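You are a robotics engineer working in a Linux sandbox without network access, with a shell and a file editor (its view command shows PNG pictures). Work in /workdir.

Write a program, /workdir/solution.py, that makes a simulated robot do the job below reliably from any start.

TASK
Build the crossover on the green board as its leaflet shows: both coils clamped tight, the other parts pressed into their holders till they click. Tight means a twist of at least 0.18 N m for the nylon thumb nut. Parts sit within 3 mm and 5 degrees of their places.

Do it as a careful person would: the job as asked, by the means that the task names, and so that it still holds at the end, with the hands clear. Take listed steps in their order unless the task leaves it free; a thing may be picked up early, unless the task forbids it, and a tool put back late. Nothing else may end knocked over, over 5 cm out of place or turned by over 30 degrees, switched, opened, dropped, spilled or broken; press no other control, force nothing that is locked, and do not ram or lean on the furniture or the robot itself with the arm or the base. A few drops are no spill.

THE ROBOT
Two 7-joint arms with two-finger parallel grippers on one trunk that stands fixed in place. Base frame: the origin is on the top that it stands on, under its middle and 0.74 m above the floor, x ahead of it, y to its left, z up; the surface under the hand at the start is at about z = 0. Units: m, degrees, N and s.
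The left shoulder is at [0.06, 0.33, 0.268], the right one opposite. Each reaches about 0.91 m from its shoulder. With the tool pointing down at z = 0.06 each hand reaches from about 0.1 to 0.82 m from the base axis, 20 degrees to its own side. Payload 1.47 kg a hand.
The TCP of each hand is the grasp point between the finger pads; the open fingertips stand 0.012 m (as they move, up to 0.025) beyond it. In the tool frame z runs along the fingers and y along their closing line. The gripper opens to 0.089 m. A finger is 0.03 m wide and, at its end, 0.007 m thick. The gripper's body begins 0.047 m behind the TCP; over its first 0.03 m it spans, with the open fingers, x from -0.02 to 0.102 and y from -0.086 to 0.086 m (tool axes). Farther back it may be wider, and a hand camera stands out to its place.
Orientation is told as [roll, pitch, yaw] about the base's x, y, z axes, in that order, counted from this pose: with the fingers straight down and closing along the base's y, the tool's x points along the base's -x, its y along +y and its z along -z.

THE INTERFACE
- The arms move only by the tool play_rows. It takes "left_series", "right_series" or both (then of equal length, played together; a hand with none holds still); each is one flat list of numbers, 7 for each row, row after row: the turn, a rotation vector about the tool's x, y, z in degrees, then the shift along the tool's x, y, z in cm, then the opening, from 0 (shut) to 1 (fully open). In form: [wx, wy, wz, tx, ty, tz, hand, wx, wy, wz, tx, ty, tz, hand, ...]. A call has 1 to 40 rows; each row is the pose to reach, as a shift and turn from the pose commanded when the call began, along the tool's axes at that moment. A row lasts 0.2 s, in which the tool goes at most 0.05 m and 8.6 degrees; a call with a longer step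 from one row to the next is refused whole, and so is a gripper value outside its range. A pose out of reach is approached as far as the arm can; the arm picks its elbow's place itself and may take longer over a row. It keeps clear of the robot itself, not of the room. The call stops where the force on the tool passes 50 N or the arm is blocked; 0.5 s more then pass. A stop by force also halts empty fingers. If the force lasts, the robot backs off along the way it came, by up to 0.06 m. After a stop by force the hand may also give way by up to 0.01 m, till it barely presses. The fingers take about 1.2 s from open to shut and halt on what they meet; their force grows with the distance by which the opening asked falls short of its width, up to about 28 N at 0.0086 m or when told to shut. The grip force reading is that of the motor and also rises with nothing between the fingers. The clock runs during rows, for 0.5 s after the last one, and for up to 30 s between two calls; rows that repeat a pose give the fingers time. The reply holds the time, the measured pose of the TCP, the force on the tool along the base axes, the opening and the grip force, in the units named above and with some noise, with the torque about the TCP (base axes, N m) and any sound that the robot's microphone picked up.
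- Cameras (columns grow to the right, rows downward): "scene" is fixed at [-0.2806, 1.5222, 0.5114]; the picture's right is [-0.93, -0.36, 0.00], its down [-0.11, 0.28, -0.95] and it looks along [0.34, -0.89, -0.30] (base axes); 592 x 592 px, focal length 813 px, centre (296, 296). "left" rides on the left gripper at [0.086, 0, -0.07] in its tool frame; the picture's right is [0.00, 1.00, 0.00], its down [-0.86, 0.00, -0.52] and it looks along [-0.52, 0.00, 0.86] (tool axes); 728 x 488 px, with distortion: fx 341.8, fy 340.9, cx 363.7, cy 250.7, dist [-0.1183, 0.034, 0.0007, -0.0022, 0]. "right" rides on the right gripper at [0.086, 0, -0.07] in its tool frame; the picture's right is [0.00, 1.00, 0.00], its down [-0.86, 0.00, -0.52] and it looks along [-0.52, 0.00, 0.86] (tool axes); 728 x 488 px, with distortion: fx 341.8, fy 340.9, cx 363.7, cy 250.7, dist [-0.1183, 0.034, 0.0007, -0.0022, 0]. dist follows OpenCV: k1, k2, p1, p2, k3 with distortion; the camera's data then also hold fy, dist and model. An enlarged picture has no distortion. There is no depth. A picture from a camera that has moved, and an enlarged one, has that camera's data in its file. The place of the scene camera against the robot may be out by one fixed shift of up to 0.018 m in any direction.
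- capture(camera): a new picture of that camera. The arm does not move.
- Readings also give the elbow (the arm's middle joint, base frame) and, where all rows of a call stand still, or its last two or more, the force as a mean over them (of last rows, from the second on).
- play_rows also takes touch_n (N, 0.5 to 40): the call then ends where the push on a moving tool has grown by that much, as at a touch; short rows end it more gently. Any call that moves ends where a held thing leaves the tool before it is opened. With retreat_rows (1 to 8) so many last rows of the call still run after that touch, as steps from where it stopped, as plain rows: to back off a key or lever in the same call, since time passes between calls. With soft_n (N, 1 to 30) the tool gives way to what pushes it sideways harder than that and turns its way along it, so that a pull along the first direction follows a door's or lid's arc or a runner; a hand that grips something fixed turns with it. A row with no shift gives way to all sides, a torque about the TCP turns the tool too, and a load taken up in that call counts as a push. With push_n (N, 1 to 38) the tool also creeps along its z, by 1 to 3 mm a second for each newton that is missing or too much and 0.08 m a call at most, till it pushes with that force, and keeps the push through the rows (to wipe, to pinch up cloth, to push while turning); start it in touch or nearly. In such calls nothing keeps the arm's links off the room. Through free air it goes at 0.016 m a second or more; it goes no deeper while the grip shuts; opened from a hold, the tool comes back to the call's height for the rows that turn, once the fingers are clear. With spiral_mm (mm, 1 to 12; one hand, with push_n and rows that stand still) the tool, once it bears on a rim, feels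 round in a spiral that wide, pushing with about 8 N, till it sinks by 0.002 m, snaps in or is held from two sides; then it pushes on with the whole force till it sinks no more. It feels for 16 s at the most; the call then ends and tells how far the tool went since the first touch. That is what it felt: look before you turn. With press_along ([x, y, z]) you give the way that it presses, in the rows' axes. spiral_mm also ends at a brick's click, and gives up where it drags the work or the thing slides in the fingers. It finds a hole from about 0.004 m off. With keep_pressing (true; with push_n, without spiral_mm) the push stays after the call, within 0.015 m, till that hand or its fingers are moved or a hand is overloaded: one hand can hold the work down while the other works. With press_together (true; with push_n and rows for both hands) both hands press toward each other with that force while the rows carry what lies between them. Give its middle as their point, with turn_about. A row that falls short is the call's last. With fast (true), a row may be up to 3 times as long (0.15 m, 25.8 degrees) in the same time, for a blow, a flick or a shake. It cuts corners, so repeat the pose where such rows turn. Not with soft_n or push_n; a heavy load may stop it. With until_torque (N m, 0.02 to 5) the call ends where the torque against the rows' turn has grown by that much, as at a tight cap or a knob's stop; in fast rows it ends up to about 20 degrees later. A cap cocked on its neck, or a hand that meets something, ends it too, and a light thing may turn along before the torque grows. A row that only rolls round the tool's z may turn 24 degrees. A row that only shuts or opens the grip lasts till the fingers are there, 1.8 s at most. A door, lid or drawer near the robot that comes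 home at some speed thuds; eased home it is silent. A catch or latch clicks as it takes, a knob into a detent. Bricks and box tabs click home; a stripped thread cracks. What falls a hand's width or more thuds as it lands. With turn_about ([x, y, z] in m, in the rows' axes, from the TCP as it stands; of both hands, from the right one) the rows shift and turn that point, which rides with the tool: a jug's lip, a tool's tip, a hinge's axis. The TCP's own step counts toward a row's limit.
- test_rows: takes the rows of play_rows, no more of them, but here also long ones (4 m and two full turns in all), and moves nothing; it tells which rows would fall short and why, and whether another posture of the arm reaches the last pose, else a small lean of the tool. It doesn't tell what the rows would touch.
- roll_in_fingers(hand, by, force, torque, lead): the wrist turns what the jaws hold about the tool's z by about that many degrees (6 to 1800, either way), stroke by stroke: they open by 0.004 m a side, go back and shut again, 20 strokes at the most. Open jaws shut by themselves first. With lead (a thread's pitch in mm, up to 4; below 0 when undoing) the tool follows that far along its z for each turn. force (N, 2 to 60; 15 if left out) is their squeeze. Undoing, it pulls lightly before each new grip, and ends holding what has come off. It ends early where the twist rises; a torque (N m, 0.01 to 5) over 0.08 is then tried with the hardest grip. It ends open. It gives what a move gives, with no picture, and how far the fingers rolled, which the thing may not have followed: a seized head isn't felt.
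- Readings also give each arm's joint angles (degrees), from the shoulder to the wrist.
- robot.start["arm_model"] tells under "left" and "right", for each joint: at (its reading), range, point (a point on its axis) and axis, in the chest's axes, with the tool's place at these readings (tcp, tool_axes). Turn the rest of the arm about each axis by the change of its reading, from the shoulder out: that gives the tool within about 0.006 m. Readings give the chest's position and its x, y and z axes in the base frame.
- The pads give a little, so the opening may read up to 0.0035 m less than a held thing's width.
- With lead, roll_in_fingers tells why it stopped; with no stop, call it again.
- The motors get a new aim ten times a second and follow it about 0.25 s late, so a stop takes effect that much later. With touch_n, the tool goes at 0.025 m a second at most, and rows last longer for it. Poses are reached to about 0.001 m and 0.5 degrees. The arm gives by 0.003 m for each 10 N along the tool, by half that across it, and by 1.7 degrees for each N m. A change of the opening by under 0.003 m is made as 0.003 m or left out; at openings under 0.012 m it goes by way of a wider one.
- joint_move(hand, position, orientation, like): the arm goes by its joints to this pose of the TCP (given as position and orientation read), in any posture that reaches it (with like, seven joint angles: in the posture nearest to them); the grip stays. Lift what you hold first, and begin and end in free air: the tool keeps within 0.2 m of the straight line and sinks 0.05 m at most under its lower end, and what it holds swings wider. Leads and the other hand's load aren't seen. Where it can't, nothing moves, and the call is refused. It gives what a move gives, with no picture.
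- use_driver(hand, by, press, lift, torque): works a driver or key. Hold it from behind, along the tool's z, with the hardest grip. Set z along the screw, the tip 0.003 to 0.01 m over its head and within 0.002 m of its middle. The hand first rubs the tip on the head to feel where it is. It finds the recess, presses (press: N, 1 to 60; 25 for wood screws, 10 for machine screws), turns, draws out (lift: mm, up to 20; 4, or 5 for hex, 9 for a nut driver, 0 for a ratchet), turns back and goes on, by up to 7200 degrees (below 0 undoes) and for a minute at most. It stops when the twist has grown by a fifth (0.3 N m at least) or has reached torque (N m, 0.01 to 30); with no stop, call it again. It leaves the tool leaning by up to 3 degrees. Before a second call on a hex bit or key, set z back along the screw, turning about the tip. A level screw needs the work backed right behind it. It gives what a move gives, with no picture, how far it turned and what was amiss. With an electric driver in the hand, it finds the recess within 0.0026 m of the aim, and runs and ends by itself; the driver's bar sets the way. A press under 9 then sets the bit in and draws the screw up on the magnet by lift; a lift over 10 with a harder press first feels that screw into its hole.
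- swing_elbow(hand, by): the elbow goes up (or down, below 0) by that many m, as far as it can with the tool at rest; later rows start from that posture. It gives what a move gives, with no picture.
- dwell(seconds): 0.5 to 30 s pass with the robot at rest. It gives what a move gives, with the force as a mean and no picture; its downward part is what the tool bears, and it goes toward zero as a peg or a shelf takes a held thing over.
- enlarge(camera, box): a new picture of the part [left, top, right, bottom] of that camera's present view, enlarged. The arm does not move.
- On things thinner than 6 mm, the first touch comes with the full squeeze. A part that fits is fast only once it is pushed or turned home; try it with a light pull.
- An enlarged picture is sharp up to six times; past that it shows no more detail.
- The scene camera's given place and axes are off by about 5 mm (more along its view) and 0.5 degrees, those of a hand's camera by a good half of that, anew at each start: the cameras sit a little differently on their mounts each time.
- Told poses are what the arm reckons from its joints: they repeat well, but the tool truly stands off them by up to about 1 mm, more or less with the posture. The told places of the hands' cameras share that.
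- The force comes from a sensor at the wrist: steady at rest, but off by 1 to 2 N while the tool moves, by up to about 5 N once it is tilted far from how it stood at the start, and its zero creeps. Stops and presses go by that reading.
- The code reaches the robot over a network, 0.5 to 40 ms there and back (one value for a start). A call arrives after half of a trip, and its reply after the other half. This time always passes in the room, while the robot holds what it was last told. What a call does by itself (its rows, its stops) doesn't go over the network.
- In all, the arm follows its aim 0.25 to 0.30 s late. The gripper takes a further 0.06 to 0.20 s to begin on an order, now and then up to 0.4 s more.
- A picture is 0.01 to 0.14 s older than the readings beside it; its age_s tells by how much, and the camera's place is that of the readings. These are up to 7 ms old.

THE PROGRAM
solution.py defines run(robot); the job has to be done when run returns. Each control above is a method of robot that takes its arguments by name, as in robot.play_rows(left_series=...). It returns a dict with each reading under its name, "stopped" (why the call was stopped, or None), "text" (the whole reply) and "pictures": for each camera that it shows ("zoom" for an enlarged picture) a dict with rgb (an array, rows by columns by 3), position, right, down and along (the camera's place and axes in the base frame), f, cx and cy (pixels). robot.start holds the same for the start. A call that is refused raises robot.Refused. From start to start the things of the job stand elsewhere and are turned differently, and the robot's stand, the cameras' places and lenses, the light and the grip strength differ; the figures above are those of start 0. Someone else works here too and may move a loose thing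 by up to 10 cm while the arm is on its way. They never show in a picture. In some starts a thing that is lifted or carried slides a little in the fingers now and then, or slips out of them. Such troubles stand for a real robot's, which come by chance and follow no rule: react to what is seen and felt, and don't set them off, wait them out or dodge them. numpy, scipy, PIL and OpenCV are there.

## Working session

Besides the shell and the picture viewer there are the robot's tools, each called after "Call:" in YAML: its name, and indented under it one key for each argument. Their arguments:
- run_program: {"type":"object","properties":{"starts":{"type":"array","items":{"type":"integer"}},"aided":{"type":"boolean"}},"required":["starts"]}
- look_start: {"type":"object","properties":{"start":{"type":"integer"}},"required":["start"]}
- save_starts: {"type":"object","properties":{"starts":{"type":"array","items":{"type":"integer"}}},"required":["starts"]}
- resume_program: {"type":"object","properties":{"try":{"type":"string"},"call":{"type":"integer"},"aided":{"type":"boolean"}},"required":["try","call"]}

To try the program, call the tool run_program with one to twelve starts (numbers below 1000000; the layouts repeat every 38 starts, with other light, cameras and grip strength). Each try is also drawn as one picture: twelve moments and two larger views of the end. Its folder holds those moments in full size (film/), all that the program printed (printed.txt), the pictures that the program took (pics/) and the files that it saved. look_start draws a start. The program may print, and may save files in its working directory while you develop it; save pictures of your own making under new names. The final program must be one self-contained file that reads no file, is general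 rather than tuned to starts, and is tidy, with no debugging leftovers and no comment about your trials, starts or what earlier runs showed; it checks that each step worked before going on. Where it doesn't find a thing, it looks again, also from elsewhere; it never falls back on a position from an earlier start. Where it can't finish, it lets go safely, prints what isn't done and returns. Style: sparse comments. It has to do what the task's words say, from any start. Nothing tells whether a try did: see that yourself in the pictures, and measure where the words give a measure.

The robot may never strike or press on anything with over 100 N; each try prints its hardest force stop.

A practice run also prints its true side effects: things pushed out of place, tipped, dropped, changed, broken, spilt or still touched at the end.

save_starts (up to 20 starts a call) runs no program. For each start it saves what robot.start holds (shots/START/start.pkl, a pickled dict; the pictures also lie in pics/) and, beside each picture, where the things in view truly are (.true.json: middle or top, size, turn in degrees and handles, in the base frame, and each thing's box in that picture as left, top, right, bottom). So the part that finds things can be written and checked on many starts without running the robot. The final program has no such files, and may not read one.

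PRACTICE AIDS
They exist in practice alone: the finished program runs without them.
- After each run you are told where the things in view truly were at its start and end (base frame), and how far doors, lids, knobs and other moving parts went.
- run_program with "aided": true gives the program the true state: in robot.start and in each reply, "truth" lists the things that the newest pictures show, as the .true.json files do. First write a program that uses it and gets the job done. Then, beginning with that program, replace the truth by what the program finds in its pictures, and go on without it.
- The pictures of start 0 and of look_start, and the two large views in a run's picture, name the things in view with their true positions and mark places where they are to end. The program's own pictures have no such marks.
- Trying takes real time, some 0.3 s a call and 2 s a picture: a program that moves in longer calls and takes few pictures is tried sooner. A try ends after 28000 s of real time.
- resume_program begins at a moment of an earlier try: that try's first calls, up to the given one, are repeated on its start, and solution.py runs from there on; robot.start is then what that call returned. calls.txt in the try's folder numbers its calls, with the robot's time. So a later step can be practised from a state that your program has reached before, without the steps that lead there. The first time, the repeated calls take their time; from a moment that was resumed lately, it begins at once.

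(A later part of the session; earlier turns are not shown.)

```bash
cd /workdir; cat src/d_motion.py src/g_build.py
```

```text
# ---------------------------------------------------------------- moving without collisions

Way = namedtuple('Way', 'cost arm joints hover goal')
HOVER = 0.085
LEAST_GAP = 0.0015
PEDESTAL_BERTH = 0.02
TRANSIT_GAPS = (0.02, 0.02, 0.014, 0.009)
JOINT_SWEEP = (0.7, 0.7, 0.4, 0.5, 0.3, 0.3, 0.12)


def board_solids(board):
    studs = [block(board @ shift(place), (0.006, 0.006, 2 * (kind.size[2] + STUD_OVER_COIL)), True)
             for kind, _, place in STEPS if kind in COILS]
    return [block(board @ shift(-BOARD_TOP / 2 * Z), (0.201, 0.291, BOARD_TOP))] + rims(board) + studs


def leaflet_solids(foot):
    """The leaflet, its stand, the table under it and the wall behind it."""
    return [block(foot @ turn(LEAFLET_LEAN * Y) @ shift((0.003, 0, 0.149)), (0.016, 0.43, 0.31)),
            block(foot @ shift((0.14, 0, 0.08)), (0.12, 0.42, 0.16)),
            block(foot @ shift(0.1 * X), (0.2, 0.42, 0)),
            block(shift(foot[:3, 3] + (0.42, 0, 0.5)), (0.4, 3, 1))]


class Mover:
    def __init__(self, robot):
        self.robot = robot
        self.arms = [Arm(name, robot.start) for name in ('left', 'right')]
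        self.body = TRUNK + self.arms[0].pedestal + self.arms[1].pedestal
        self.things, self.scenery, self.barred = [], [], []
        self.board = self.clutter = None
        self.floor, self.clicked = SURVEY_FLOOR, False
        self.random = np.random.default_rng(0)

    def other(self, arm):
        return self.arms[arm is self.arms[0]]

    def solids(self, skip=None):
        solids = self.body + self.scenery + self.part_solids(skip)
        return solids + (board_solids(self.board) if self.board is not None else [])

    def part_solids(self, skip=None):
        away = [skip] + [arm.load for arm in self.arms]
        return [solid_of(thing.kind, thing.pose) for thing in self.things if thing not in away and not thing.lost]

    def room(self, points, skip=None):
        """Distance of each point from the nearest thing."""
        lowest = points[..., 2].min(initial=1) - 0.09
        solids = [solid for solid in self.solids(skip) if solid.pose[2, 3] + np.linalg.norm(solid.half) > lowest]
        room = distances(points, solids).min(-1)
        return np.minimum(room, self.clutter.gaps(points)) if self.clutter else room

    def gaps(self, arm, joints, width, skip=None, neighbour=None):
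        """Least distance of the arm from anything around it, and from the table."""
        middles, radii = arm.balls(joints, width)
        upper, wrist, other = arm.UPPER_ARM, arm.WRIST, self.other(arm)
        others, other_radii = neighbour or other.balls(other.rest[None], OPEN)
        big, others_big = radii > 0.004, other_radii > 0.004
        other_radii = other_radii + np.where(other_radii > 0.044, 0.03, 0.01)
        gaps = [(self.room(middles[:, upper:], skip) - radii[upper:]).min(1),
                ball_gaps(middles[:, wrist:], radii[wrist:], middles[:, :upper], radii[:upper] + 0.016),
                ball_gaps(middles[:, big], radii[big], others[:, others_big], other_radii[others_big])]
        return np.min(gaps, 0), (middles[..., 2] - radii)[:, wrist:].min(1) - self.floor

    def hand_gaps(self, arm, goals, width, skip):
        """Distance of the hand from anything around it, and from its own pedestal."""
        hand = hand_balls(width)
        middles = placed(goals, hand[:, :3])
        rooms = self.room(middles, skip), distances(middles, arm.pedestal).min(-1)
        return [(room - hand[:, 3]).min(1) for room in rooms]

    def ways(self, arm, goals, width, back=HOVER, skip=None, neighbour=None, straight=False, least=LEAST_GAP):
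        """For each goal, the best way to come to it from a hover pose; None where there is none."""
        goals, ways = np.array(goals), [None] * len(goals)
        away = unit((0 if straight else Z) - goals[:, :3, 2]) * back
        gap, berth = self.hand_gaps(arm, goals, width, skip)
        allowed = gap > LEAST_GAP
        for barred in [goal for owner, goal in self.barred if owner is arm]:
            allowed &= np.abs((goals - barred) * (1, 1, 1, 50)).max((1, 2)) > 0.1
        if not allowed.any():
            return ways
        joints, index = arm.postures(goals[allowed])
        index = np.flatnonzero(allowed)[index]
        cost = arm.awkwardness(joints) + 100 * np.maximum(PEDESTAL_BERTH - berth[index], 0)
        load, arm.load = arm.load, None
        for part in (0, 0.15, 0.4, 0.65, 1) if back else (1,):
            if not len(index):
                break
            stops = goals[index]
            stops[:, :3, 3] += away[index] * part
            joints, reached = arm.follow(stops, joints, 4 if part else 1)
            gap, height = self.gaps(arm, joints, width, skip or load, neighbour)
            cost += 20 * np.maximum(0.012 - gap, 0)
            keep = reached & (gap > least) & (height > 0.5 * MM)
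            for k in np.flatnonzero(keep & (part > 0.5)):
                i, total = index[k], cost[k] + 0.15 * np.abs(joints[k] - arm.joints).max() + 3 * (1 - part)
                if not ways[i] or total < ways[i].cost:
                    ways[i] = Way(total, arm, joints[k], stops[k], goals[i])
            joints, index, cost = joints[keep], index[keep], cost[keep]
        arm.load = load
        return ways

    def best_way(self, *arguments, **options):
        return min(filter(None, self.ways(*arguments, **options)), key=lambda way: way.cost, default=None)

    def passable(self, arm, start, end, neighbour, margin):
        sweep = (np.abs(end - start) * JOINT_SWEEP).max()
        parts = np.linspace(0, 1, int(sweep / margin) + 3)
        gap = np.minimum(*self.gaps(arm, start + parts[:, None] * (end - start), arm.width, neighbour=neighbour))
        near_ends = np.minimum(gap[0] + 5 * margin * sweep * parts, gap[-1] + 5 * margin * sweep * (1 - parts)) - 3 * MM
        return (gap >= np.minimum(near_ends, margin)).all()

    def waypoints(self, arm, start, end, neighbour, margin):
        """Clear postures over both ends and between them."""
        ends = np.repeat([start, end], 16, 0)
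        lifted = arm.forward(ends)[0]
        lifted[:, :3, 3] += self.random.uniform((-0.06, -0.06, 0.02), (0.06, 0.06, 0.18), (len(ends), 3))
        along, raised, astray = self.random.random((3, 240, 1))
        vias = start + np.clip(1.6 * along - 0.3, 0, 1) * (end - start)
        vias[:, 1:6] += raised * (arm.rest - vias)[:, 1:6] * np.sin(np.pi * along)
        vias += self.random.normal(0, 0.5, vias.shape) * astray
        vias = np.vstack([arm.rest, arm.follow(lifted, ends)[0], vias])
        gap = np.minimum(*self.gaps(arm, vias, arm.width, None, neighbour))
        return vias[arm.in_range(vias) & (gap > 1.3 * margin) & (np.abs(np.sin(vias[:, 5])) > 0.2)][:110]

    def route(self, arm, end, margin, direct):
        """Postures that lead to the given one along clear, straight lines of the joints."""
        other = self.other(arm)
        neighbour = other.balls(other.joints[None], other.width)
        if direct and self.passable(arm, arm.joints, end, neighbour, margin):
            return [end]
        nodes = np.vstack([arm.joints, end, self.waypoints(arm, arm.joints, end, neighbour, margin)])
        lengths = np.linalg.norm((nodes - nodes[:, None]) * JOINT_SWEEP, axis=2) + 0.25
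        lengths[0, 1] = lengths[1, 0] = 0
        clear = set()
        for _ in range(900):
            onward, path = dijkstra(lengths, indices=1, return_predecessors=True)[1], [0]
            if onward[0] < 0:
                break
            while path[-1] != 1:
                path.append(onward[path[-1]])
            for a, b in sorted(set(zip(path, path[1:])) - clear, key=min):
                if not self.passable(arm, nodes[a], nodes[b], neighbour, margin):
                    lengths[a, b] = lengths[b, a] = 0
                    lengths[[a, b]] += 0.03 * (lengths[[a, b]] > 0)
                    break
                clear.add((a, b))
            else:
                return [*nodes[path[1:-1]], end]
        raise NoWay(f'no clear route for the {arm.name} arm')

    def call(self, control, **arguments):
        try:
            reply = getattr(self.robot, control)(**arguments)
        except self.robot.Refused as refusal:
            raise NoWay(f'{control} was refused: {refusal}') from None
        for arm in self.arms:
            arm.read(reply)
        self.clicked |= 'snap' in reply['text']
        return reply

    def check_load(self, arm):
        if arm.load and arm.width < min(arm.load.kind.size) / 2:
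            self.lose(arm, arm.load)

    @staticmethod
    def lose(arm, thing):
        arm.load, thing.pose, thing.lost, thing.surety = None, arm.tool @ inverse(arm.hold), True, 0
        raise Trouble(f'the {thing.kind.name} slipped out of the {arm.name} hand')

    def travel(self, arm, joints, goal):
        for attempt, margin in enumerate(TRANSIT_GAPS):
            try:
                for via in self.route(arm, joints, margin, direct=not attempt):
                    self.swing(arm, via, goal if via is joints else None)
                return
            except NoWay:
                if attempt == len(TRANSIT_GAPS) - 1:
                    raise

    def swing(self, arm, joints, goal=None):
        """One line of the joints, taken in halves where it strays far or the robot will not take it whole."""
        tools = arm.forward(np.linspace(arm.joints, joints, 20))[0]
        tool, places = tools[-1] if goal is None else goal, tools[:, :3, 3]
        line = np.linspace(places[0], places[-1], 20)
        try:
            if np.linalg.norm(places - line, axis=1).max() > 0.17 or places[:, 2].min() < line[:, 2].min() - 0.04:
                raise NoWay('the hand would stray from its line')
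            reply = self.call('joint_move', hand=arm.name, position=tool[:3, 3].tolist(),
                              orientation=to_angles(tool), like=np.degrees(joints).tolist())
        except NoWay:
            whole = np.abs(joints - arm.joints).max()
            if whole < 0.35:
                raise
            self.swing(arm, (arm.joints + joints) / 2)
            if np.abs(joints - arm.joints).max() > 0.8 * whole:
                raise
            return self.swing(arm, joints, goal)
        arm.aim = arm.tool if reply['stopped'] else tool
        if reply['stopped']:
            self.grip(arm, arm.opening)
            raise Trouble(f'the {arm.name} arm was stopped: {reply["stopped"]}')
        self.check_load(arm)

    def park(self, arm):
        if np.abs(arm.joints - arm.rest).max() > 0.15:
            self.travel(arm, arm.rest, arm.rest_pose)

    def hover(self, way):
        if not self.other(way.arm).load:
            self.park(self.other(way.arm))
        try:
            self.travel(way.arm, way.joints, way.hover)
        except NoWay:
            self.barred.append((way.arm, way.goal))
            raise

    def rows(self, arm, goal, step, pause=0):
        change = inverse(arm.aim) @ goal
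        spin, way = rotation_of(change), change[:3, 3]
        count = int(np.clip(np.ceil(max(np.linalg.norm(way) / step, np.linalg.norm(spin) / 8)), 1, 40 - pause))
        parts = np.minimum(np.arange(1, count + pause + 1) / count, 1)
        return {arm.name + '_series': [float(value) for part in parts
                                       for value in (*spin * part, *way * 100 * part, arm.opening / OPEN)]}

    def reaches(self, arm, goal):
        return 'short' not in self.robot.test_rows(**self.rows(arm, goal, 0.02))['text']

    def move(self, arm, goal, step=0.04, pause=0, **feel):
        reply = self.call('play_rows', **self.rows(arm, goal, step, pause), **feel)
        arm.aim = arm.tool if reply['stopped'] or 'push_n' in feel or 'short by' in reply['text'] else goal
        self.check_load(arm)
        return reply

    def press(self, arm, force, pause=5, **feel):
        """Presses down, leaning toward the arm's base against the way in which the arm gives."""
        way = unit(0.2 * unit((arm.base - arm.aim[:3, 3]) * (1, 1, 0)) * ('spiral_mm' not in feel) - Z)
        return self.move(arm, arm.aim, pause=pause, push_n=force, press_along=(way @ arm.aim[:3, :3]).tolist(), **feel)

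    def move_freely(self, arm, goal):
        reply = self.move(arm, goal)
        if reply['stopped'] or np.linalg.norm((arm.tool - goal)[:3, 3]) > 4 * MM:
            if arm.load:
                self.grip(arm, arm.opening)
            raise Trouble(f'the {arm.name} hand fell short: {reply["stopped"]}')

    def grip(self, arm, opening):
        arm.opening = min(opening, OPEN)
        self.move(arm, arm.aim)


# ---------------------------------------------------------------- doing the job

class Builder(Watcher):
    def holder(self):
        return next((arm for arm in self.arms if arm.load), None)

    def fit(self, step):
        """Brings a part to its place, one move at a time from however things stand."""
        self.barred, misses = [], 0
        for _ in range(MOVES_PER_STEP):
            try:
                arm, seaters = self.holder(), self.seaters(step)
                if not arm:
                    self.pick(step, seaters)
                    misses = 0
                    continue
                way = self.seating(arm, arm.hold, step) if misses < 2 and held_from_above(step.kind, arm.hold) else None
                holds = [hold for hold in taker_holds(step.kind, arm.hold, self.lean) if misses < 2
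                         and self.seating(self.other(arm), hold, step)]
                if way:
                    return self.seat(way, step)
                if holds:
                    self.hand_over(arm, holds, step)
                else:
                    self.lay_down(arm, seaters)
            except Trouble as trouble:
                print(f'{step.label}: {trouble}')
                misses += 1
        raise Stuck(f'the {step.kind.name} could not be brought to {step.label}')

    def choose(self, step, seaters):
        things = self.candidates(step.kind)
        picks = [(self.onward_picks(thing, [thing.pose], seaters)[0], thing) for thing in things]
        picks = [pair for pair in picks if pair[0]]
        if picks:
            return min(picks, key=lambda pair: pair[0].way.cost)
        for onward, thing in product((seaters, None), things):
            pick = self.relay_pick(thing, onward)
            if pick:
                return pick, thing
        for thing in things:
            thing.lost, self.barred = True, []
        raise Trouble(f'no way to take hold of the {step.kind.name}')

    def pick(self, step, seaters):
        for attempt in range(8):
            (way, hold), thing = self.choose(step, seaters)
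            arm, width = way.arm, grip_width(step.kind, hold)
            self.hover(way)
            self.grip(arm, width + PLAY)
            self.sight(arm, thing)
            goal = self.regrasp(thing, way.goal, hold)
            if goal is not None and self.can_descend(arm, goal, thing):
                break
            if goal is not None or attempt > 1:
                self.barred.append((arm, way.goal if goal is None else goal))
        else:
            raise Trouble(f'the {step.kind.name} is not where it can be taken')
        above = shift((way.hover - way.goal)[:3, 3]) @ goal
        self.move_freely(arm, above)
        self.move(arm, goal, step=0.005, touch_n=5)
        if np.linalg.norm((arm.tool - goal)[:3, 3]) > 3 * MM:
            self.barred.append((arm, goal))
            self.grip(arm, arm.opening + 0.008)
            self.move_freely(arm, above)
            raise Trouble('the hand met something on its way down')
        tool = goal @ shift((inverse(goal) @ arm.tool)[:3, 3] * (1, 0, 1))
        self.grip(arm, 0)
        part = squared(step.kind, goal @ inverse(hold), tool[:3, 1], arm.width)
        if part is None:
            self.grip(arm, max(arm.width, width) + PLAY)
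            self.move_freely(arm, above)
            raise Trouble(f'the fingers did not close on the {step.kind.name}')
        arm.load, arm.hold = thing, plain_hold(step.kind, inverse(part) @ tool)
        self.move_freely(arm, above)

    def lay_down(self, arm, seaters):
        thing = arm.load
        self.inspect(arm)
        way = seaters and self.laying(arm, thing, arm.hold, seaters) or self.laying(arm, thing, arm.hold, None)
        if not way:
            raise Stuck(f'there is no room to lay the {thing.kind.name} down')
        self.hover(way)
        self.move_freely(arm, shift(0.03 * Z) @ way.goal)
        self.move(arm, shift(-0.01 * Z) @ way.goal, step=0.003, touch_n=3)
        self.release(arm, PLAY)
        thing.pose = settled(thing.kind, thing.pose)
        self.move_freely(arm, way.hover)

    def release(self, arm, play):
        thing, arm.load = arm.load, None
        thing.pose = arm.tool @ inverse(arm.hold)
        self.grip(arm, arm.width + play)

    def hand_over(self, giver, holds, step):
        thing, taker = giver.load, self.other(giver)
        offer, (way, hold) = self.exchange(giver, holds)
        self.hover(offer)
        self.grip(taker, thing.kind.size[1] + PLAY)
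        self.hover(way)
        part = self.inspect_offer(giver, taker)
        holds = [fresh for fresh in taker_holds(thing.kind, giver.hold, self.lean)
                 if np.allclose(fresh[:3, :3], hold[:3, :3])]
        if not holds:
            raise Trouble(f'the {thing.kind.name} has slid in the fingers')
        goal = part @ holds[0]
        above = goal @ shift(-np.linalg.norm((way.hover - way.goal)[:3, 3]) * Z)
        self.move_freely(taker, above)
        self.move(taker, goal, step=0.005, touch_n=4)
        hold = holds[0] @ shift((inverse(goal) @ taker.tool)[:3, 3] * (1, 0, 1))
        if hold[2, 3] - holds[0][2, 3] < 3 * MM:
            self.grip(taker, 0)
        self.check_load(giver)
        if abs(taker.width - thing.kind.size[1]) > 4 * MM:
            self.grip(taker, max(taker.width, thing.kind.size[1]) + PLAY)
            self.move_freely(taker, above)
            raise Trouble(f'the {taker.name} hand did not get hold of the {thing.kind.name}')
        self.release(giver, PLAY)
        taker.load, taker.hold = thing, hold
        self.move_freely(giver, giver.aim @ shift(-0.06 * Z))

    def seat(self, way, step):
        arm, thing, kind = way.arm, way.arm.load, step.kind
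        self.hover(way)
        self.inspect(arm, over_board=True)
        if not held_from_above(kind, arm.hold):
            raise Trouble(f'the {kind.name} has slid in the fingers')
        goals = [seat_pose(self.board, step) @ spin @ arm.hold for spin in spins(kind)]
        goal = max(goals, key=lambda goal: goal[:3, 0] @ arm.tool[:3, 0])
        above = shift((way.hover - way.goal)[:3, 3]) @ goal
        entry = RIM_HEIGHT.get(kind.shape, STUD_OVER_COIL + kind.size[2] * (kind is not NUT))
        self.move_freely(arm, shift((entry + 0.012) * Z) @ goal)
        self.clicked = False
        self.move(arm, shift(-3 * MM * Z) @ goal, step=0.002, touch_n=4)
        settle = self.screw_down if kind is NUT else self.slip_on if kind.shape == 'disc' else self.press_in
        try:
            settle(arm, goal, entry)
            if arm.load:
                self.release(arm, 0.008)
            thing.pose, thing.seated = seat_pose(self.board, step), True
        finally:
            self.move(arm, shift(-height_over(arm, above) * Z) @ arm.aim)

    def slip_on(self, arm, goal, entry):
        if height_over(arm, goal) > entry - MM:
            self.press(arm, 9, pause=2, spiral_mm=4)
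        if height_over(arm, goal) > 1.5 * MM:
            self.move(arm, shift(-(height_over(arm, goal) + 3 * MM) * Z) @ arm.aim, step=0.003, touch_n=9)
        if height_over(arm, goal) > entry / 4:
            raise Trouble('the coil does not go over its stud')

    def screw_down(self, arm, goal, entry):
        self.press(arm, 9, pause=2, spiral_mm=3)
        if height_over(arm, goal) > entry - MM:
            raise Trouble('the nut does not find its stud')
        nut, arm.load, turned = arm.load, None, 0
        for _ in range(4):
            reply = self.roll(arm, nut, 1800, torque=NUT_TORQUE)
            turned += reply['fingers rolled']
            if 'torque asked' in reply['text']:
                if turned > NUT_LEAST_TURN:
                    return
                break
        for _ in range(4):
            if 'still held' in self.roll(arm, nut, -1800)['text']:
                arm.load, arm.opening = nut, 0
                raise Trouble('the nut does not run down its thread')
        raise Stuck('the nut neither gets tight nor comes off')

    def roll(self, arm, nut, degrees, **limit):
        reply = self.call('roll_in_fingers', hand=arm.name, by=degrees, lead=float(np.sign(degrees)), **limit)
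        arm.aim, arm.opening = arm.tool, arm.width
        if arm.width < NUT.size[0] - 5 * MM:
            self.grip(arm, NUT.size[0] + PLAY)
            self.lose(arm, nut)
        return reply

    def press_in(self, arm, goal, entry):
        for force in (12, 26, 35):
            if force > 12 and height_over(arm, goal) > entry - 3.5 * MM:
                self.press(arm, force, pause=2, spiral_mm=4)
            self.press(arm, force)
            if self.clicked:
                return
        arm.load.surety = 0
        raise Trouble(f'the {arm.load.kind.name} does not click home')

    def wind_up(self):
        try:
            if self.holder():
                self.lay_down(self.holder(), None)
            for arm in self.arms:
                self.park(arm)
        except (Stuck, Trouble) as why:
            print(f'The hands are not put away: {why}')


def height_over(arm, goal):
    return arm.tool[2, 3] - goal[2, 3]


def run(robot):
    builder, left = Builder(robot), list(STEPS)
    try:
        builder.survey()
        while left:
            builder.fit(left[0])
            left.pop(0)
    except (Stuck, Trouble) as why:
        print(f'Stopped: {why}. Not done:', ', '.join(f'{step.kind.name} at {step.label}' for step in left))
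    builder.wind_up()
```

```bash
cd /workdir; cat src/e_plan.py src/f_watch.py
```

```text
# ---------------------------------------------------------------- choosing grasps

Pick = namedtuple('Pick', 'way hold')
PLAY = 0.014
TABLE_GAP = 0.0015
EXCHANGE_GAP = 0.003
EXCHANGE_PLACES = [(0.28, 0, 0.21), (0.24, 0, 0.25), (0.3, 0, 0.34)]


def seat_pose(board, step):
    return board @ frame(Y, Z, np.add(step.place, step.kind.size[2] / 2 * Z))


def spins(kind):
    """Turns about its own axis that leave a part as it is."""
    return [turn(yaw * Z) for yaw in (range(0, 360, 20) if kind.shape != 'box' else [0])]


def nearest_alike(kind, matrix, other):
    """Of the poses in which a part looks the same, the one that is nearest to another."""
    if kind.shape == 'box':
        return matrix
    axis = matrix[:3, 2] * (np.sign(matrix[:3, 2] @ other[:3, 2]) if kind in COILS else 1)
    if axis @ other[:3, 2] < 0:
        return matrix
    return pose((onto(other[:3, 2], axis) @ other)[:3, :3], matrix[:3, 3])


def top_holds(kind, lean, height=0.0):
    """Holds from above for seating a part, with the fingertips at least this far over its foot."""
    least = {'disc': 0.002 if kind is NUT else 0.005, 'box': 0.009, 'can': 0.016}[kind.shape]
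    tips = max(least, height) - kind.size[2] / 2 + FINGER_HALF * np.sin(np.radians(lean))
    return [frame(side * X, -Z, tips * Z) @ turn(angle * Y) @ shift(-fingertip(kind.size[1]) * Z)
            for side in ((1, -1) if kind.shape == 'box' else (1,)) for angle in {lean, -lean}]


def is_long(kind):
    """Whether a finger of one hand fits between the other's fingers on the part's ends."""
    return kind.size[0] > 2 * FINGER_HALF + 0.01


def side_hold(kind, face):
    """Hold on the ends of a lying part that leaves its top free for the other hand."""
    length, depth, height = kind.size
    covered = height / 2 + 0.008 if is_long(kind) else height / 2 + (0.003 if kind.shape == 'can' else -0.002)
    tcp = face * (fingertip(length) + TABLE_GAP - depth / 2) * Y + (covered - height / 2 - FINGER_HALF) * Z
    return frame(-Z, -face * Y, tcp)


def held_from_above(kind, hold):
    """Whether a part can be seated as it is held, without the fingers meeting the rim."""
    tips = placed(hold, [(side * FINGER_HALF, 0, fingertip(kind.size[1])) for side in (1, -1)])[:, 2] + kind.size[2] / 2
    return (hold[2, 2] < (-0.998 if kind is NUT else -0.96) and abs(hold[1, 1]) > 0.95 and abs(hold[0, 3]) < 0.01
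            and tips.min() > RIM_HEIGHT.get(kind.shape, -0.001) + 0.001 and tips.mean() < kind.size[2] - 0.005)


def plain_hold(kind, hold):
    """The same hold on a round part, told so that it closes along y from above and along x from the side."""
    if kind in COILS and hold[2, 2] > 0:
        hold = turn(180 * X) @ hold
    if kind.shape == 'box' or abs(hold[2, 1]) > 0.5:
        return hold
    closing = np.degrees(np.arctan2(hold[1, 1], hold[0, 1]))
    wanted = -90 if hold[2, 2] < -0.9 else 180 * round(closing / 180)
    return turn((wanted - closing) * Z) @ hold


def squared(kind, matrix, closing, width):
    """A part's pose once the fingers have shut on it to this width; None if the width does not fit it."""
    if abs(2 * reach_along(kind, matrix, closing) - width - MM) < 3.5 * MM:
        return matrix
    for axis in np.argsort(-np.abs(closing @ matrix[:3, :3]))[:2]:
        along = matrix[:3, axis] * np.sign(closing @ matrix[:3, axis])
        if abs(kind.size[axis] - width - MM) < 3.5 * MM and along @ closing > 0.5:
            return pose((onto(along, closing) @ matrix)[:3, :3], matrix[:3, 3])
    return None


def settled(kind, matrix):
    """A pose laid flat on the table, on the face that is nearest to facing down."""
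    up = np.argmax(np.abs(matrix[2, :3]))
    if kind.shape == 'box':
        flat = onto(matrix[:3, up] * np.sign(matrix[2, up]), Z) @ matrix
    elif up == 2:
        flat = frame(X, Z if kind in COILS else Z * np.sign(matrix[2, 2]), 0)
    else:
        level = unit(matrix[:3, 2] * (1, 1, 0))
        flat = frame(np.cross(Z, level), level, 0)
    return pose(flat[:3, :3], (*matrix[:2, 3], reach_along(kind, flat, Z)))


def taker_holds(kind, hold, lean):
    """Holds from above that keep clear of the fingers that have the part now."""
    if abs(hold[0, 1]) < 0.95 or hold[2, 0] > -0.9 or kind.shape == 'disc':
        return []
    tip = fingertip(kind.size[0])
    edge = placed(hold, [(-FINGER_HALF, 0, tip), (-FINGER_HALF, 0, tip - kind.size[1] - 0.015)])
    height = 0 if is_long(kind) else edge[:, 2].max() + kind.size[2] / 2 + EXCHANGE_GAP
    holds = top_holds(kind, lean, height) if height < kind.size[2] - 0.007 else []
    return holds + [turn(180 * Z) @ hold for hold in holds if kind.shape == 'can']


def loose_grasp(thing, yaw, tilt, offset):
    """A tool pose that closes on a part in a level direction, tilted about it and set off to the side."""
    closing = heading(yaw)
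    across = np.cross(Z, closing)
    tool = frame(across, -Z, 0) @ turn(tilt * Y)
    lean = np.sign(tilt) or 1
    corner = (-lean * FINGER_HALF, 0, fingertip(2 * reach_along(thing.kind, thing.pose, closing)))
    foot = thing.pose[:3, 3] + (TABLE_GAP - reach_along(thing.kind, thing.pose, Z)) * Z
    return shift(foot + across * (offset - lean * FINGER_HALF * (1 - abs(tilt) / 45)) - placed(tool, corner)) @ tool


def loose_grasps(thing):
    """Grasps that only serve to move a part, the plainest first, each with how poor it is."""
    level = next(axis for axis in thing.pose[:3, :3].T if abs(axis[2]) < 0.6)
    square = np.degrees(np.arctan2(level[1], level[0]))
    stands_round = thing.kind.shape != 'box' and abs(thing.pose[2, 2]) > 0.8
    rated = []
    for yaw, tilt, offset in product(range(0, 360, 10), (0, 15, -15, 30, -28, 45, 62), np.arange(-3, 4) * 0.004):
        skew = 0 if stands_round else abs((yaw + 45) % 90 - 45)
        if skew <= 10 or not (tilt and offset):
            poor = skew / 12 + abs(tilt) / 25 + abs(offset) * 120
            rated.append((poor, loose_grasp(thing, square + yaw, tilt, offset)))
    return sorted(rated, key=lambda pair: pair[0])


def resting_poses(thing, hold, onward):
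    """Ways to lay a held part on the table; when onward, only those that bring it nearer to its place."""
    kind, poses = thing.kind, []
    flat_only = kind.shape == 'disc' and not hub_up(kind, thing.pose)
    for rest in (turn(angle * X) for angle in ((0, 180, 90, -90) if flat_only else (90, -90, 0, 180))):
        camera_side, closing, pointing, _ = (rest @ hold)[2]
        useful = settled(kind, rest)[2, 2] > (0.5 if flat_only else -0.5)
        if camera_side > -0.6 and abs(closing) < 0.3 and pointing < -0.35 and (useful or not onward):
            poses.append(rest)
    return poses if onward else poses + [pose((downward(0, 0) @ inverse(hold))[:3, :3], 0)]


def fall(kind, rest, hold):
    """How far a part stays over the table when it is set down, because the fingers reach below it."""
    hand = hand_balls(grip_width(kind, hold))[:16]
    lowest = (placed(rest @ hold, hand[:, :3])[:, 2] - hand[:, 3]).min()
    return max(TABLE_GAP - lowest - reach_along(kind, rest, Z), 0)


class Planner(Mover):
    lean = 0

    def seating(self, arm, hold, step):
        seat = seat_pose(self.board, step)
        goals = [seat @ spin @ hold for spin in spins(step.kind)]
        return self.best_way(arm, goals, step.kind.size[1] + 0.008, straight=True)

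    def seaters(self, step):
        """The holds with which each arm can seat the step's part, and how awkward that is."""
        for self.lean in (0, 13):
            holds = top_holds(step.kind, self.lean)
            ways = [(self.seating(arm, hold, step), hold) for arm in self.arms for hold in holds]
            seaters = [Pick(way, hold) for way, hold in ways if way]
            if seaters:
                return seaters
        raise Stuck(f'neither hand reaches {step.label}')

    def onward_picks(self, thing, poses, seaters):
        """For each pose of a part, the best pick that needs no stop on the table afterwards."""
        kind, best = thing.kind, [None] * len(poses)
        upright = poses[0][2, 2] > 0.98
        face = np.sign(poses[0][2, 1])
        if upright:
            options = [(way.arm, way.cost, spin, hold) for way, hold in seaters for spin in spins(kind)]
        elif abs(poses[0][2, 1]) > 0.98 and kind.shape != 'disc':
            options = [(self.other(way.arm), way.cost, np.eye(4), side_hold(kind, face)) for way, _ in seaters]
        else:
            return best
        for arm in self.arms:
            mine = [(i, *option[1:]) for i in range(len(poses)) for option in options if option[0] is arm]
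            if not mine:
                continue
            goals = [poses[i] @ spin @ hold for i, _, spin, hold in mine]
            ways = self.ways(arm, goals, kind.size[upright * 1] + PLAY, skip=thing)
            for way, (i, later, _, hold) in zip(ways, mine):
                if way and (best[i] is None or way.cost + later < best[i].way.cost):
                    best[i] = Pick(way._replace(cost=way.cost + later), hold)
        return best

    def laying(self, arm, thing, hold, seaters):
        """A way to lay a held part on the table; given seaters, so that it can be taken on from there."""
        kind, width = thing.kind, grip_width(thing.kind, hold)
        for rest, spot in product(resting_poses(thing, hold, seaters), self.free_spots(thing)):
            tool = shift((reach_along(kind, rest, Z) + fall(kind, rest, hold)) * Z) @ rest @ hold
            turns = [shift(spot) @ turn(yaw * Z) for yaw in range(0, 360, 30)]
            ways = self.ways(arm, [turned @ tool for turned in turns], width + PLAY, skip=thing)
            pairs = [(way, turned @ settled(kind, rest)) for way, turned in zip(ways, turns) if way]
            if kind.shape == 'disc':
                pairs = sorted(pairs, key=lambda pair: pair[0].cost)[:1]
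            if not pairs:
                continue
            if not seaters or hub_up(kind, thing.pose) and self.relay_pick(Thing(kind, pairs[0][1]), seaters):
                return pairs[0][0]
            picks = self.onward_picks(thing, [lies for _, lies in pairs], seaters)
            rated = [(way.cost + pick.way.cost, way) for (way, _), pick in zip(pairs, picks) if pick]
            if rated:
                return min(rated, key=lambda pair: pair[0])[1]
        return None

    def free_spots(self, thing):
        spots = self.clutter.cells[self.clutter.bare][::3]
        spots = spots[(spots[:, 0] > 0.11) & (np.linalg.norm(spots - self.board[:3, 3], axis=1) < 0.42)]
        room = self.room(spots, thing) - np.linalg.norm(thing.kind.size) / 2
        off_ring = [np.abs(np.linalg.norm(spots - arm.base, axis=1) - 0.45) - 0.17 for arm in self.arms]
        merit = np.minimum(room, 0.05) - 0.3 * np.maximum(off_ring, 0).sum(0)
        chosen = [thing.pose[:3, 3]]
        for i in np.argsort(-merit):
            if room[i] > 0.015 and all(np.linalg.norm(spots[i] - spot) > 0.07 for spot in chosen):
                chosen.append(spots[i])
        return chosen[1:9]

    def relay_pick(self, thing, seaters):
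        """A pick after which the part can be laid down where it is easier to take."""
        picks, tried = [], 0
        for poor, grasp in loose_grasps(thing) + [(np.inf, None)]:
            while picks and picks[0].way.cost < poor + 0.8:
                pick, tried = picks.pop(0), tried + 1
                if self.laying(pick.way.arm, thing, pick.hold, seaters):
                    return pick
                if tried > 15:
                    return None
            if grasp is None:
                return None
            hold = plain_hold(thing.kind, inverse(thing.pose) @ grasp)
            rests, width = resting_poses(thing, hold, seaters), grip_width(thing.kind, hold) + PLAY
            if rests and width < OPEN:
                poor += 60 * fall(thing.kind, rests[0], hold)
                ways = [self.ways(arm, [grasp], width, skip=thing)[0] for arm in self.arms]
                picks += [Pick(way._replace(cost=way.cost + poor), hold) for way in ways if way]
                picks.sort(key=lambda pick: pick.way.cost)

    def regrasp(self, thing, planned, hold):
        """The planned grasp on the part as it is seen now; None if it lies otherwise than thought."""
        goal = nearest_alike(thing.kind, thing.pose, planned @ inverse(hold)) @ hold
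        change = inverse(planned) @ goal
        return goal if np.linalg.norm(change[:3, 3]) < 0.02 and np.linalg.norm(rotation_of(change)) < 20 else None

    def can_descend(self, arm, goal, thing):
        joints, reached = arm.follow(goal[None], arm.joints[None], 10)
        gap, height = self.gaps(arm, joints, arm.opening, thing)
        return reached[0] and gap[0] > 0 and height[0] > 0 and self.reaches(arm, goal)

    def meetings(self, giver, holds, place, least):
        """Pairs of ways for the giver and the taker to meet at a place with the part upright between them."""
        taker, kind = self.other(giver), giver.load.kind
        parts = [shift(place) @ turn(yaw * Z) for yaw in range(0, 360, 15)]
        parts = [part for part in parts if (part @ giver.hold)[1, 2] * giver.side < -0.6]
        goals = [part @ giver.hold for part in parts]
        offers = self.ways(giver, goals, giver.width + PLAY, 0.09, straight=True, least=least)
        offers = [(way, part) for way, part in zip(offers, parts) if way]
        for offer, part in sorted(offers, key=lambda pair: pair[0].cost)[:3]:
            joints = giver.follow(offer.goal[None], offer.joints[None])[0]
            middles, radii = giver.balls(joints, giver.width)
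            far = np.linalg.norm(middles[0] - place, axis=1) > 0.13
            for hold in holds:
                back = kind.size[2] / 2 - hold[2, 3] + fingertip(kind.size[1]) + 0.03
                take = self.ways(taker, [part @ hold], kind.size[1] + PLAY, back,
                                 neighbour=(middles[:, far], radii[far]), straight=True)[0]
                if take:
                    yield offer._replace(joints=joints[0], hover=offer.goal), Pick(take, hold)

    def exchange(self, giver, holds):
        places = np.add(EXCHANGE_PLACES, np.clip(0.4 * self.board[1, 3], -0.12, 0.12) * Y)
        for least in (TRANSIT_GAPS[0], LEAST_GAP):
            pairs = [pair for place in places for pair in self.meetings(giver, holds, place, least)]
            if pairs:
                return min(pairs, key=lambda pair: pair[0].cost + pair[1].way.cost + 8 * pair[0].goal[2, 3])
        raise Trouble('the hands find no place to meet')

# ---------------------------------------------------------------- keeping track of things

Find = namedtuple('Find', 'merit kind pose views')
SURVEY_HEIGHT = 0.36
# Where the left hand looks from, as x, y and yaw; the right hand's are their mirror images.
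OUTLOOKS = [(0.3, 0.2, 0), (0.28, 0.3, -90), (0.44, 0.25, 180), (0.22, 0.1, 180), (0.44, 0.58, 180), (0.2, 0.6, 180),
            (0.28, 0.45, 90)]
LIKELY, SURE_LEANING, SURE = 0.42, 0.52, 0.58


def apart(matrix, other):
    return np.linalg.norm((matrix - other)[:3, 3])


def rests_alike(matrix, other):
    return apart(matrix, other) < 0.012 and np.abs(matrix[2, :3]) @ np.abs(other[2, :3]) > 0.9


def same_way_round(matrix, other):
    return matrix if matrix[:3, 2] @ other[:3, 2] > 0 else matrix @ FLIP


class Watcher(Planner):
    def look(self, arm):
        return View(self.robot.capture(camera=arm.name)['pictures'][arm.name], arm, self.arms)

    def look_from(self, goals, arms):
        """A view from one of these tool poses, the earlier the better; none if they are all out of reach."""
        ways = [(way.cost + 0.15 * rank, way)
                for arm in arms for rank, way in enumerate(self.ways(arm, goals, OPEN, 0)) if way]
        for _, way in sorted(ways, key=lambda pair: pair[0])[:3]:
            try:
                self.hover(way)
            except NoWay:
                continue
            if way.arm.opening < OPEN - 3 * MM:
                self.grip(way.arm, OPEN)
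            return [self.look(way.arm)]
        return []

    def look_round(self, swing=0):
        views = []
        for arm, (x, y, yaw) in product(self.arms, OUTLOOKS):
            place = (x, y * arm.side, SURVEY_HEIGHT)
            views += self.look_from([downward(place, (yaw + swing + more) * arm.side) for more in (0, 15, -15)], [arm])
        return views

    def survey(self):
        """Finds the board, the leaflet, the parts and whatever else stands on the table."""
        for arm in self.arms:
            self.move(arm, shift((SURVEY_HEIGHT - arm.tool[2, 3]) * Z) @ arm.aim)
        views = []
        for swing in (0, 40):
            views += self.look_round(swing)
            for arm in self.arms:
                arm.table_chroma = table_chroma([view for view in views if view.arm is arm])
            self.board = find_board(views)
            if self.board is not None:
                break
        else:
            raise Stuck('the board is not to be seen')
        foot = find_leaflet(views, self.board)
        self.scenery = [] if foot is None else leaflet_solids(foot)
        self.clutter, self.floor = Clutter(views, board_solids(self.board)[:1]), 0
        self.clutter.clear(self.solids())
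        arms = sorted(self.arms, key=lambda arm: arm.side * self.board[1, 3])
        close = [view for arm in arms for yaw in (90, 180, -90) for view in self.look_at_board(arm, yaw)]
        close += [view for view in views if np.linalg.norm(view.eye - self.board[:3, 3]) < 0.6]
        for arm, swing in zip(arms[::-1], (0.5, 0)):
            mine = [view for view in close if view.arm is arm]
            if mine:
                self.board = calibrate(arm, mine, self.board, self.scenery[:2], swing)
        self.things = [Thing(step.kind, self.board, lost=True) for step in STEPS]
        self.place_lost(views, LIKELY)

    def look_at_board(self, arm, yaw):
        inward = unit((arm.base - self.board[:3, 3]) * (1, 1, 0))
        over, offsets = self.board[:3, 3] + 0.16 * Z, (0, 0.04, 0.08, -0.04, 0.12, -0.08, 0.16)
        return self.look_from([downward(over + inward * offset, yaw) for offset in offsets], [arm])

    def standing(self, skip):
        return board_solids(self.board)[:1] + self.scenery[:2] + self.part_solids(skip)

    def is_vacant(self, matrix, skip):
        """Whether a part may have its middle here."""
        solids = self.body + self.standing(skip)
        return (distances(np.minimum(matrix[:3, 3], (1, 1, 5 * MM)), solids).min() > 4 * MM
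                and matrix[0, 3] > -0.12 and apart(matrix, self.board) < 0.7)

    def spot(self, views, kind, colour, skip=None, leaning=False):
        """Parts of a kind that the views seem to show, apart from those that are known."""
        hiding, poses = self.standing(skip), []
        guessed = [guess for view in views for guess in guesses(view, kind, colour, hiding)]
        for _, matrix in sorted(guessed, key=lambda guess: guess[0]):
            if self.is_vacant(matrix, skip) and not any(rests_alike(matrix, other) for other in poses):
                poses.append(matrix)
        finds = [find for matrix in poses for find in self.examine(views, kind, matrix, leaning)]
        return [find for find in finds if self.is_vacant(find.pose, skip)]

    def examine(self, views, kind, matrix, leaning=False):
        views = sorted((view for view in views if shows(view, kind, matrix, self.scenery[:2])),
                       key=lambda view: apart(view.camera, matrix))[:4]
        if not views:
            return []
        matrix, quality, colour, table = fit_resting(views, kind, matrix, leaning)
        merit = (quality + 0.2 * colour * (kind not in COILS)) * min(0.5 + 2 * table, 1)
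        glimpsed = len(views) == 1 and apart(views[0].camera, matrix) > 0.3
        return [Find(merit - 0.07 * glimpsed, kind, matrix, views)]

    def accept(self, thing, find):
        stayed = not thing.lost and rests_alike(find.pose, thing.pose) and thing.kind.shape != 'disc'
        matrix = same_way_round(find.pose, thing.pose) if stayed else find.pose
        thing.pose, surety = directed(find.views, thing.kind, matrix, min(thing.surety, 15) * stayed)
        thing.surety, thing.lost = surety / len(find.views), False
        self.clutter.clear([solid_of(thing.kind, thing.pose)])

    def place_lost(self, views, least, leaning=False):
        for washed_out in (False, True):
            kinds = dict.fromkeys(thing.kind for thing in self.things if thing.lost)
            colours = {kind: 'any' if washed_out else kind.colour for kind in kinds}
            finds = [find for kind in kinds for find in self.spot(views, kind, colours[kind], leaning=leaning)]
            for find in sorted(finds, key=lambda find: -find.merit):
                thing = next((thing for thing in self.things if thing.lost and thing.kind is find.kind), None)
                if thing and find.merit > least and self.is_vacant(find.pose, thing):
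                    self.accept(thing, find)

    def search(self, thing):
        """Looks for a lost part, first where it was last and then all round."""
        views = []
        for yaw in (180, 90, -90, 0):
            inward = unit((0.3, 0, 0) - thing.pose[:3, 3] * (1, 1, 0))
            goals = [downward(thing.pose[:3, 3] * (1, 1, 0) + inward * offset + height * Z, yaw + swing)
                     for height, offset in ((0.2, 0), (0.25, 0.06), (0.32, 0.14)) for swing in (0, 30, -30)]
            views += self.look_from(goals, self.arms)
            self.place_lost(views, SURE if len(views) < 3 else LIKELY)
            if not thing.lost:
                return
        self.place_lost(views, SURE_LEANING, leaning=True)
        if thing.lost:
            views += self.look_round(20)
            self.place_lost(views, LIKELY)
            self.place_lost(views, SURE_LEANING, leaning=True)

    def candidates(self, kind):
        for thing in self.things:
            if thing.kind is kind and thing.lost:
                self.search(thing)
        things = [thing for thing in self.things if thing.kind is kind and not thing.seated and not thing.lost]
        if not things:
            raise Stuck(f'the {kind.name} is not to be seen')
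        return things

    def sight(self, arm, thing):
        """Finds a part anew from the hand that hovers over it."""
        views = [self.look(arm)]
        finds = self.examine(views, thing.kind, thing.pose)
        finds += [find for colour in (thing.kind.colour, 'any') for find in self.spot(views, thing.kind, colour, thing)]
        find = max(finds, key=lambda find: find.merit - 0.05 * (not rests_alike(find.pose, thing.pose)), default=None)
        if not find or find.merit < LIKELY:
            thing.lost = True
            raise Trouble(f'the {thing.kind.name} is no longer where it was')
        self.accept(thing, find)

    def see_held(self, view, arm):
        """The pose of the part that an arm holds."""
        kind, matrix = arm.load.kind, arm.tool @ inverse(arm.hold)
        fitted, quality = fit_held(view, kind, matrix, arm.tool)
        return fitted if quality > 0.2 else matrix

    def check_way_round(self, views, arm, matrix):
        thing = arm.load
        thing.pose, thing.surety = directed(views, thing.kind, matrix, min(thing.surety, 8))
        arm.hold = plain_hold(thing.kind, inverse(thing.pose) @ arm.tool)
        if not np.allclose(thing.pose, matrix):
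            raise Trouble(f'the {thing.kind.name} is the other way round')

    def inspect(self, arm, over_board=False):
        """Finds how a part sits in the hand, and where the board under it is."""
        view = self.look(arm)
        matrix = self.see_held(view, arm)
        arm.hold = plain_hold(arm.load.kind, inverse(matrix) @ arm.tool)
        if over_board:
            hiding = self.part_solids() + [solid_of(arm.load.kind, matrix)]
            board, quality = fit_board([view], self.board, on_table(0.0015, 0.3), hiding)
            if quality > 0.35:
                self.board = board

    def inspect_offer(self, giver, taker):
        """Finds the part between the hands from both their cameras."""
        views = [self.look(giver), self.look(taker)]
        matrix = self.see_held(views[0], giver)
        giver.hold = inverse(matrix) @ giver.tool
        middle = nearest_on_ray(views[1].eye, self.see_held(views[1], giver)[:3, 3], views[0].eye, matrix[:3, 3])
        self.check_way_round(views[:1 + (giver.load.kind.shape == 'can')], giver, pose(matrix[:3, :3], middle))
        return giver.tool @ inverse(giver.hold)
```

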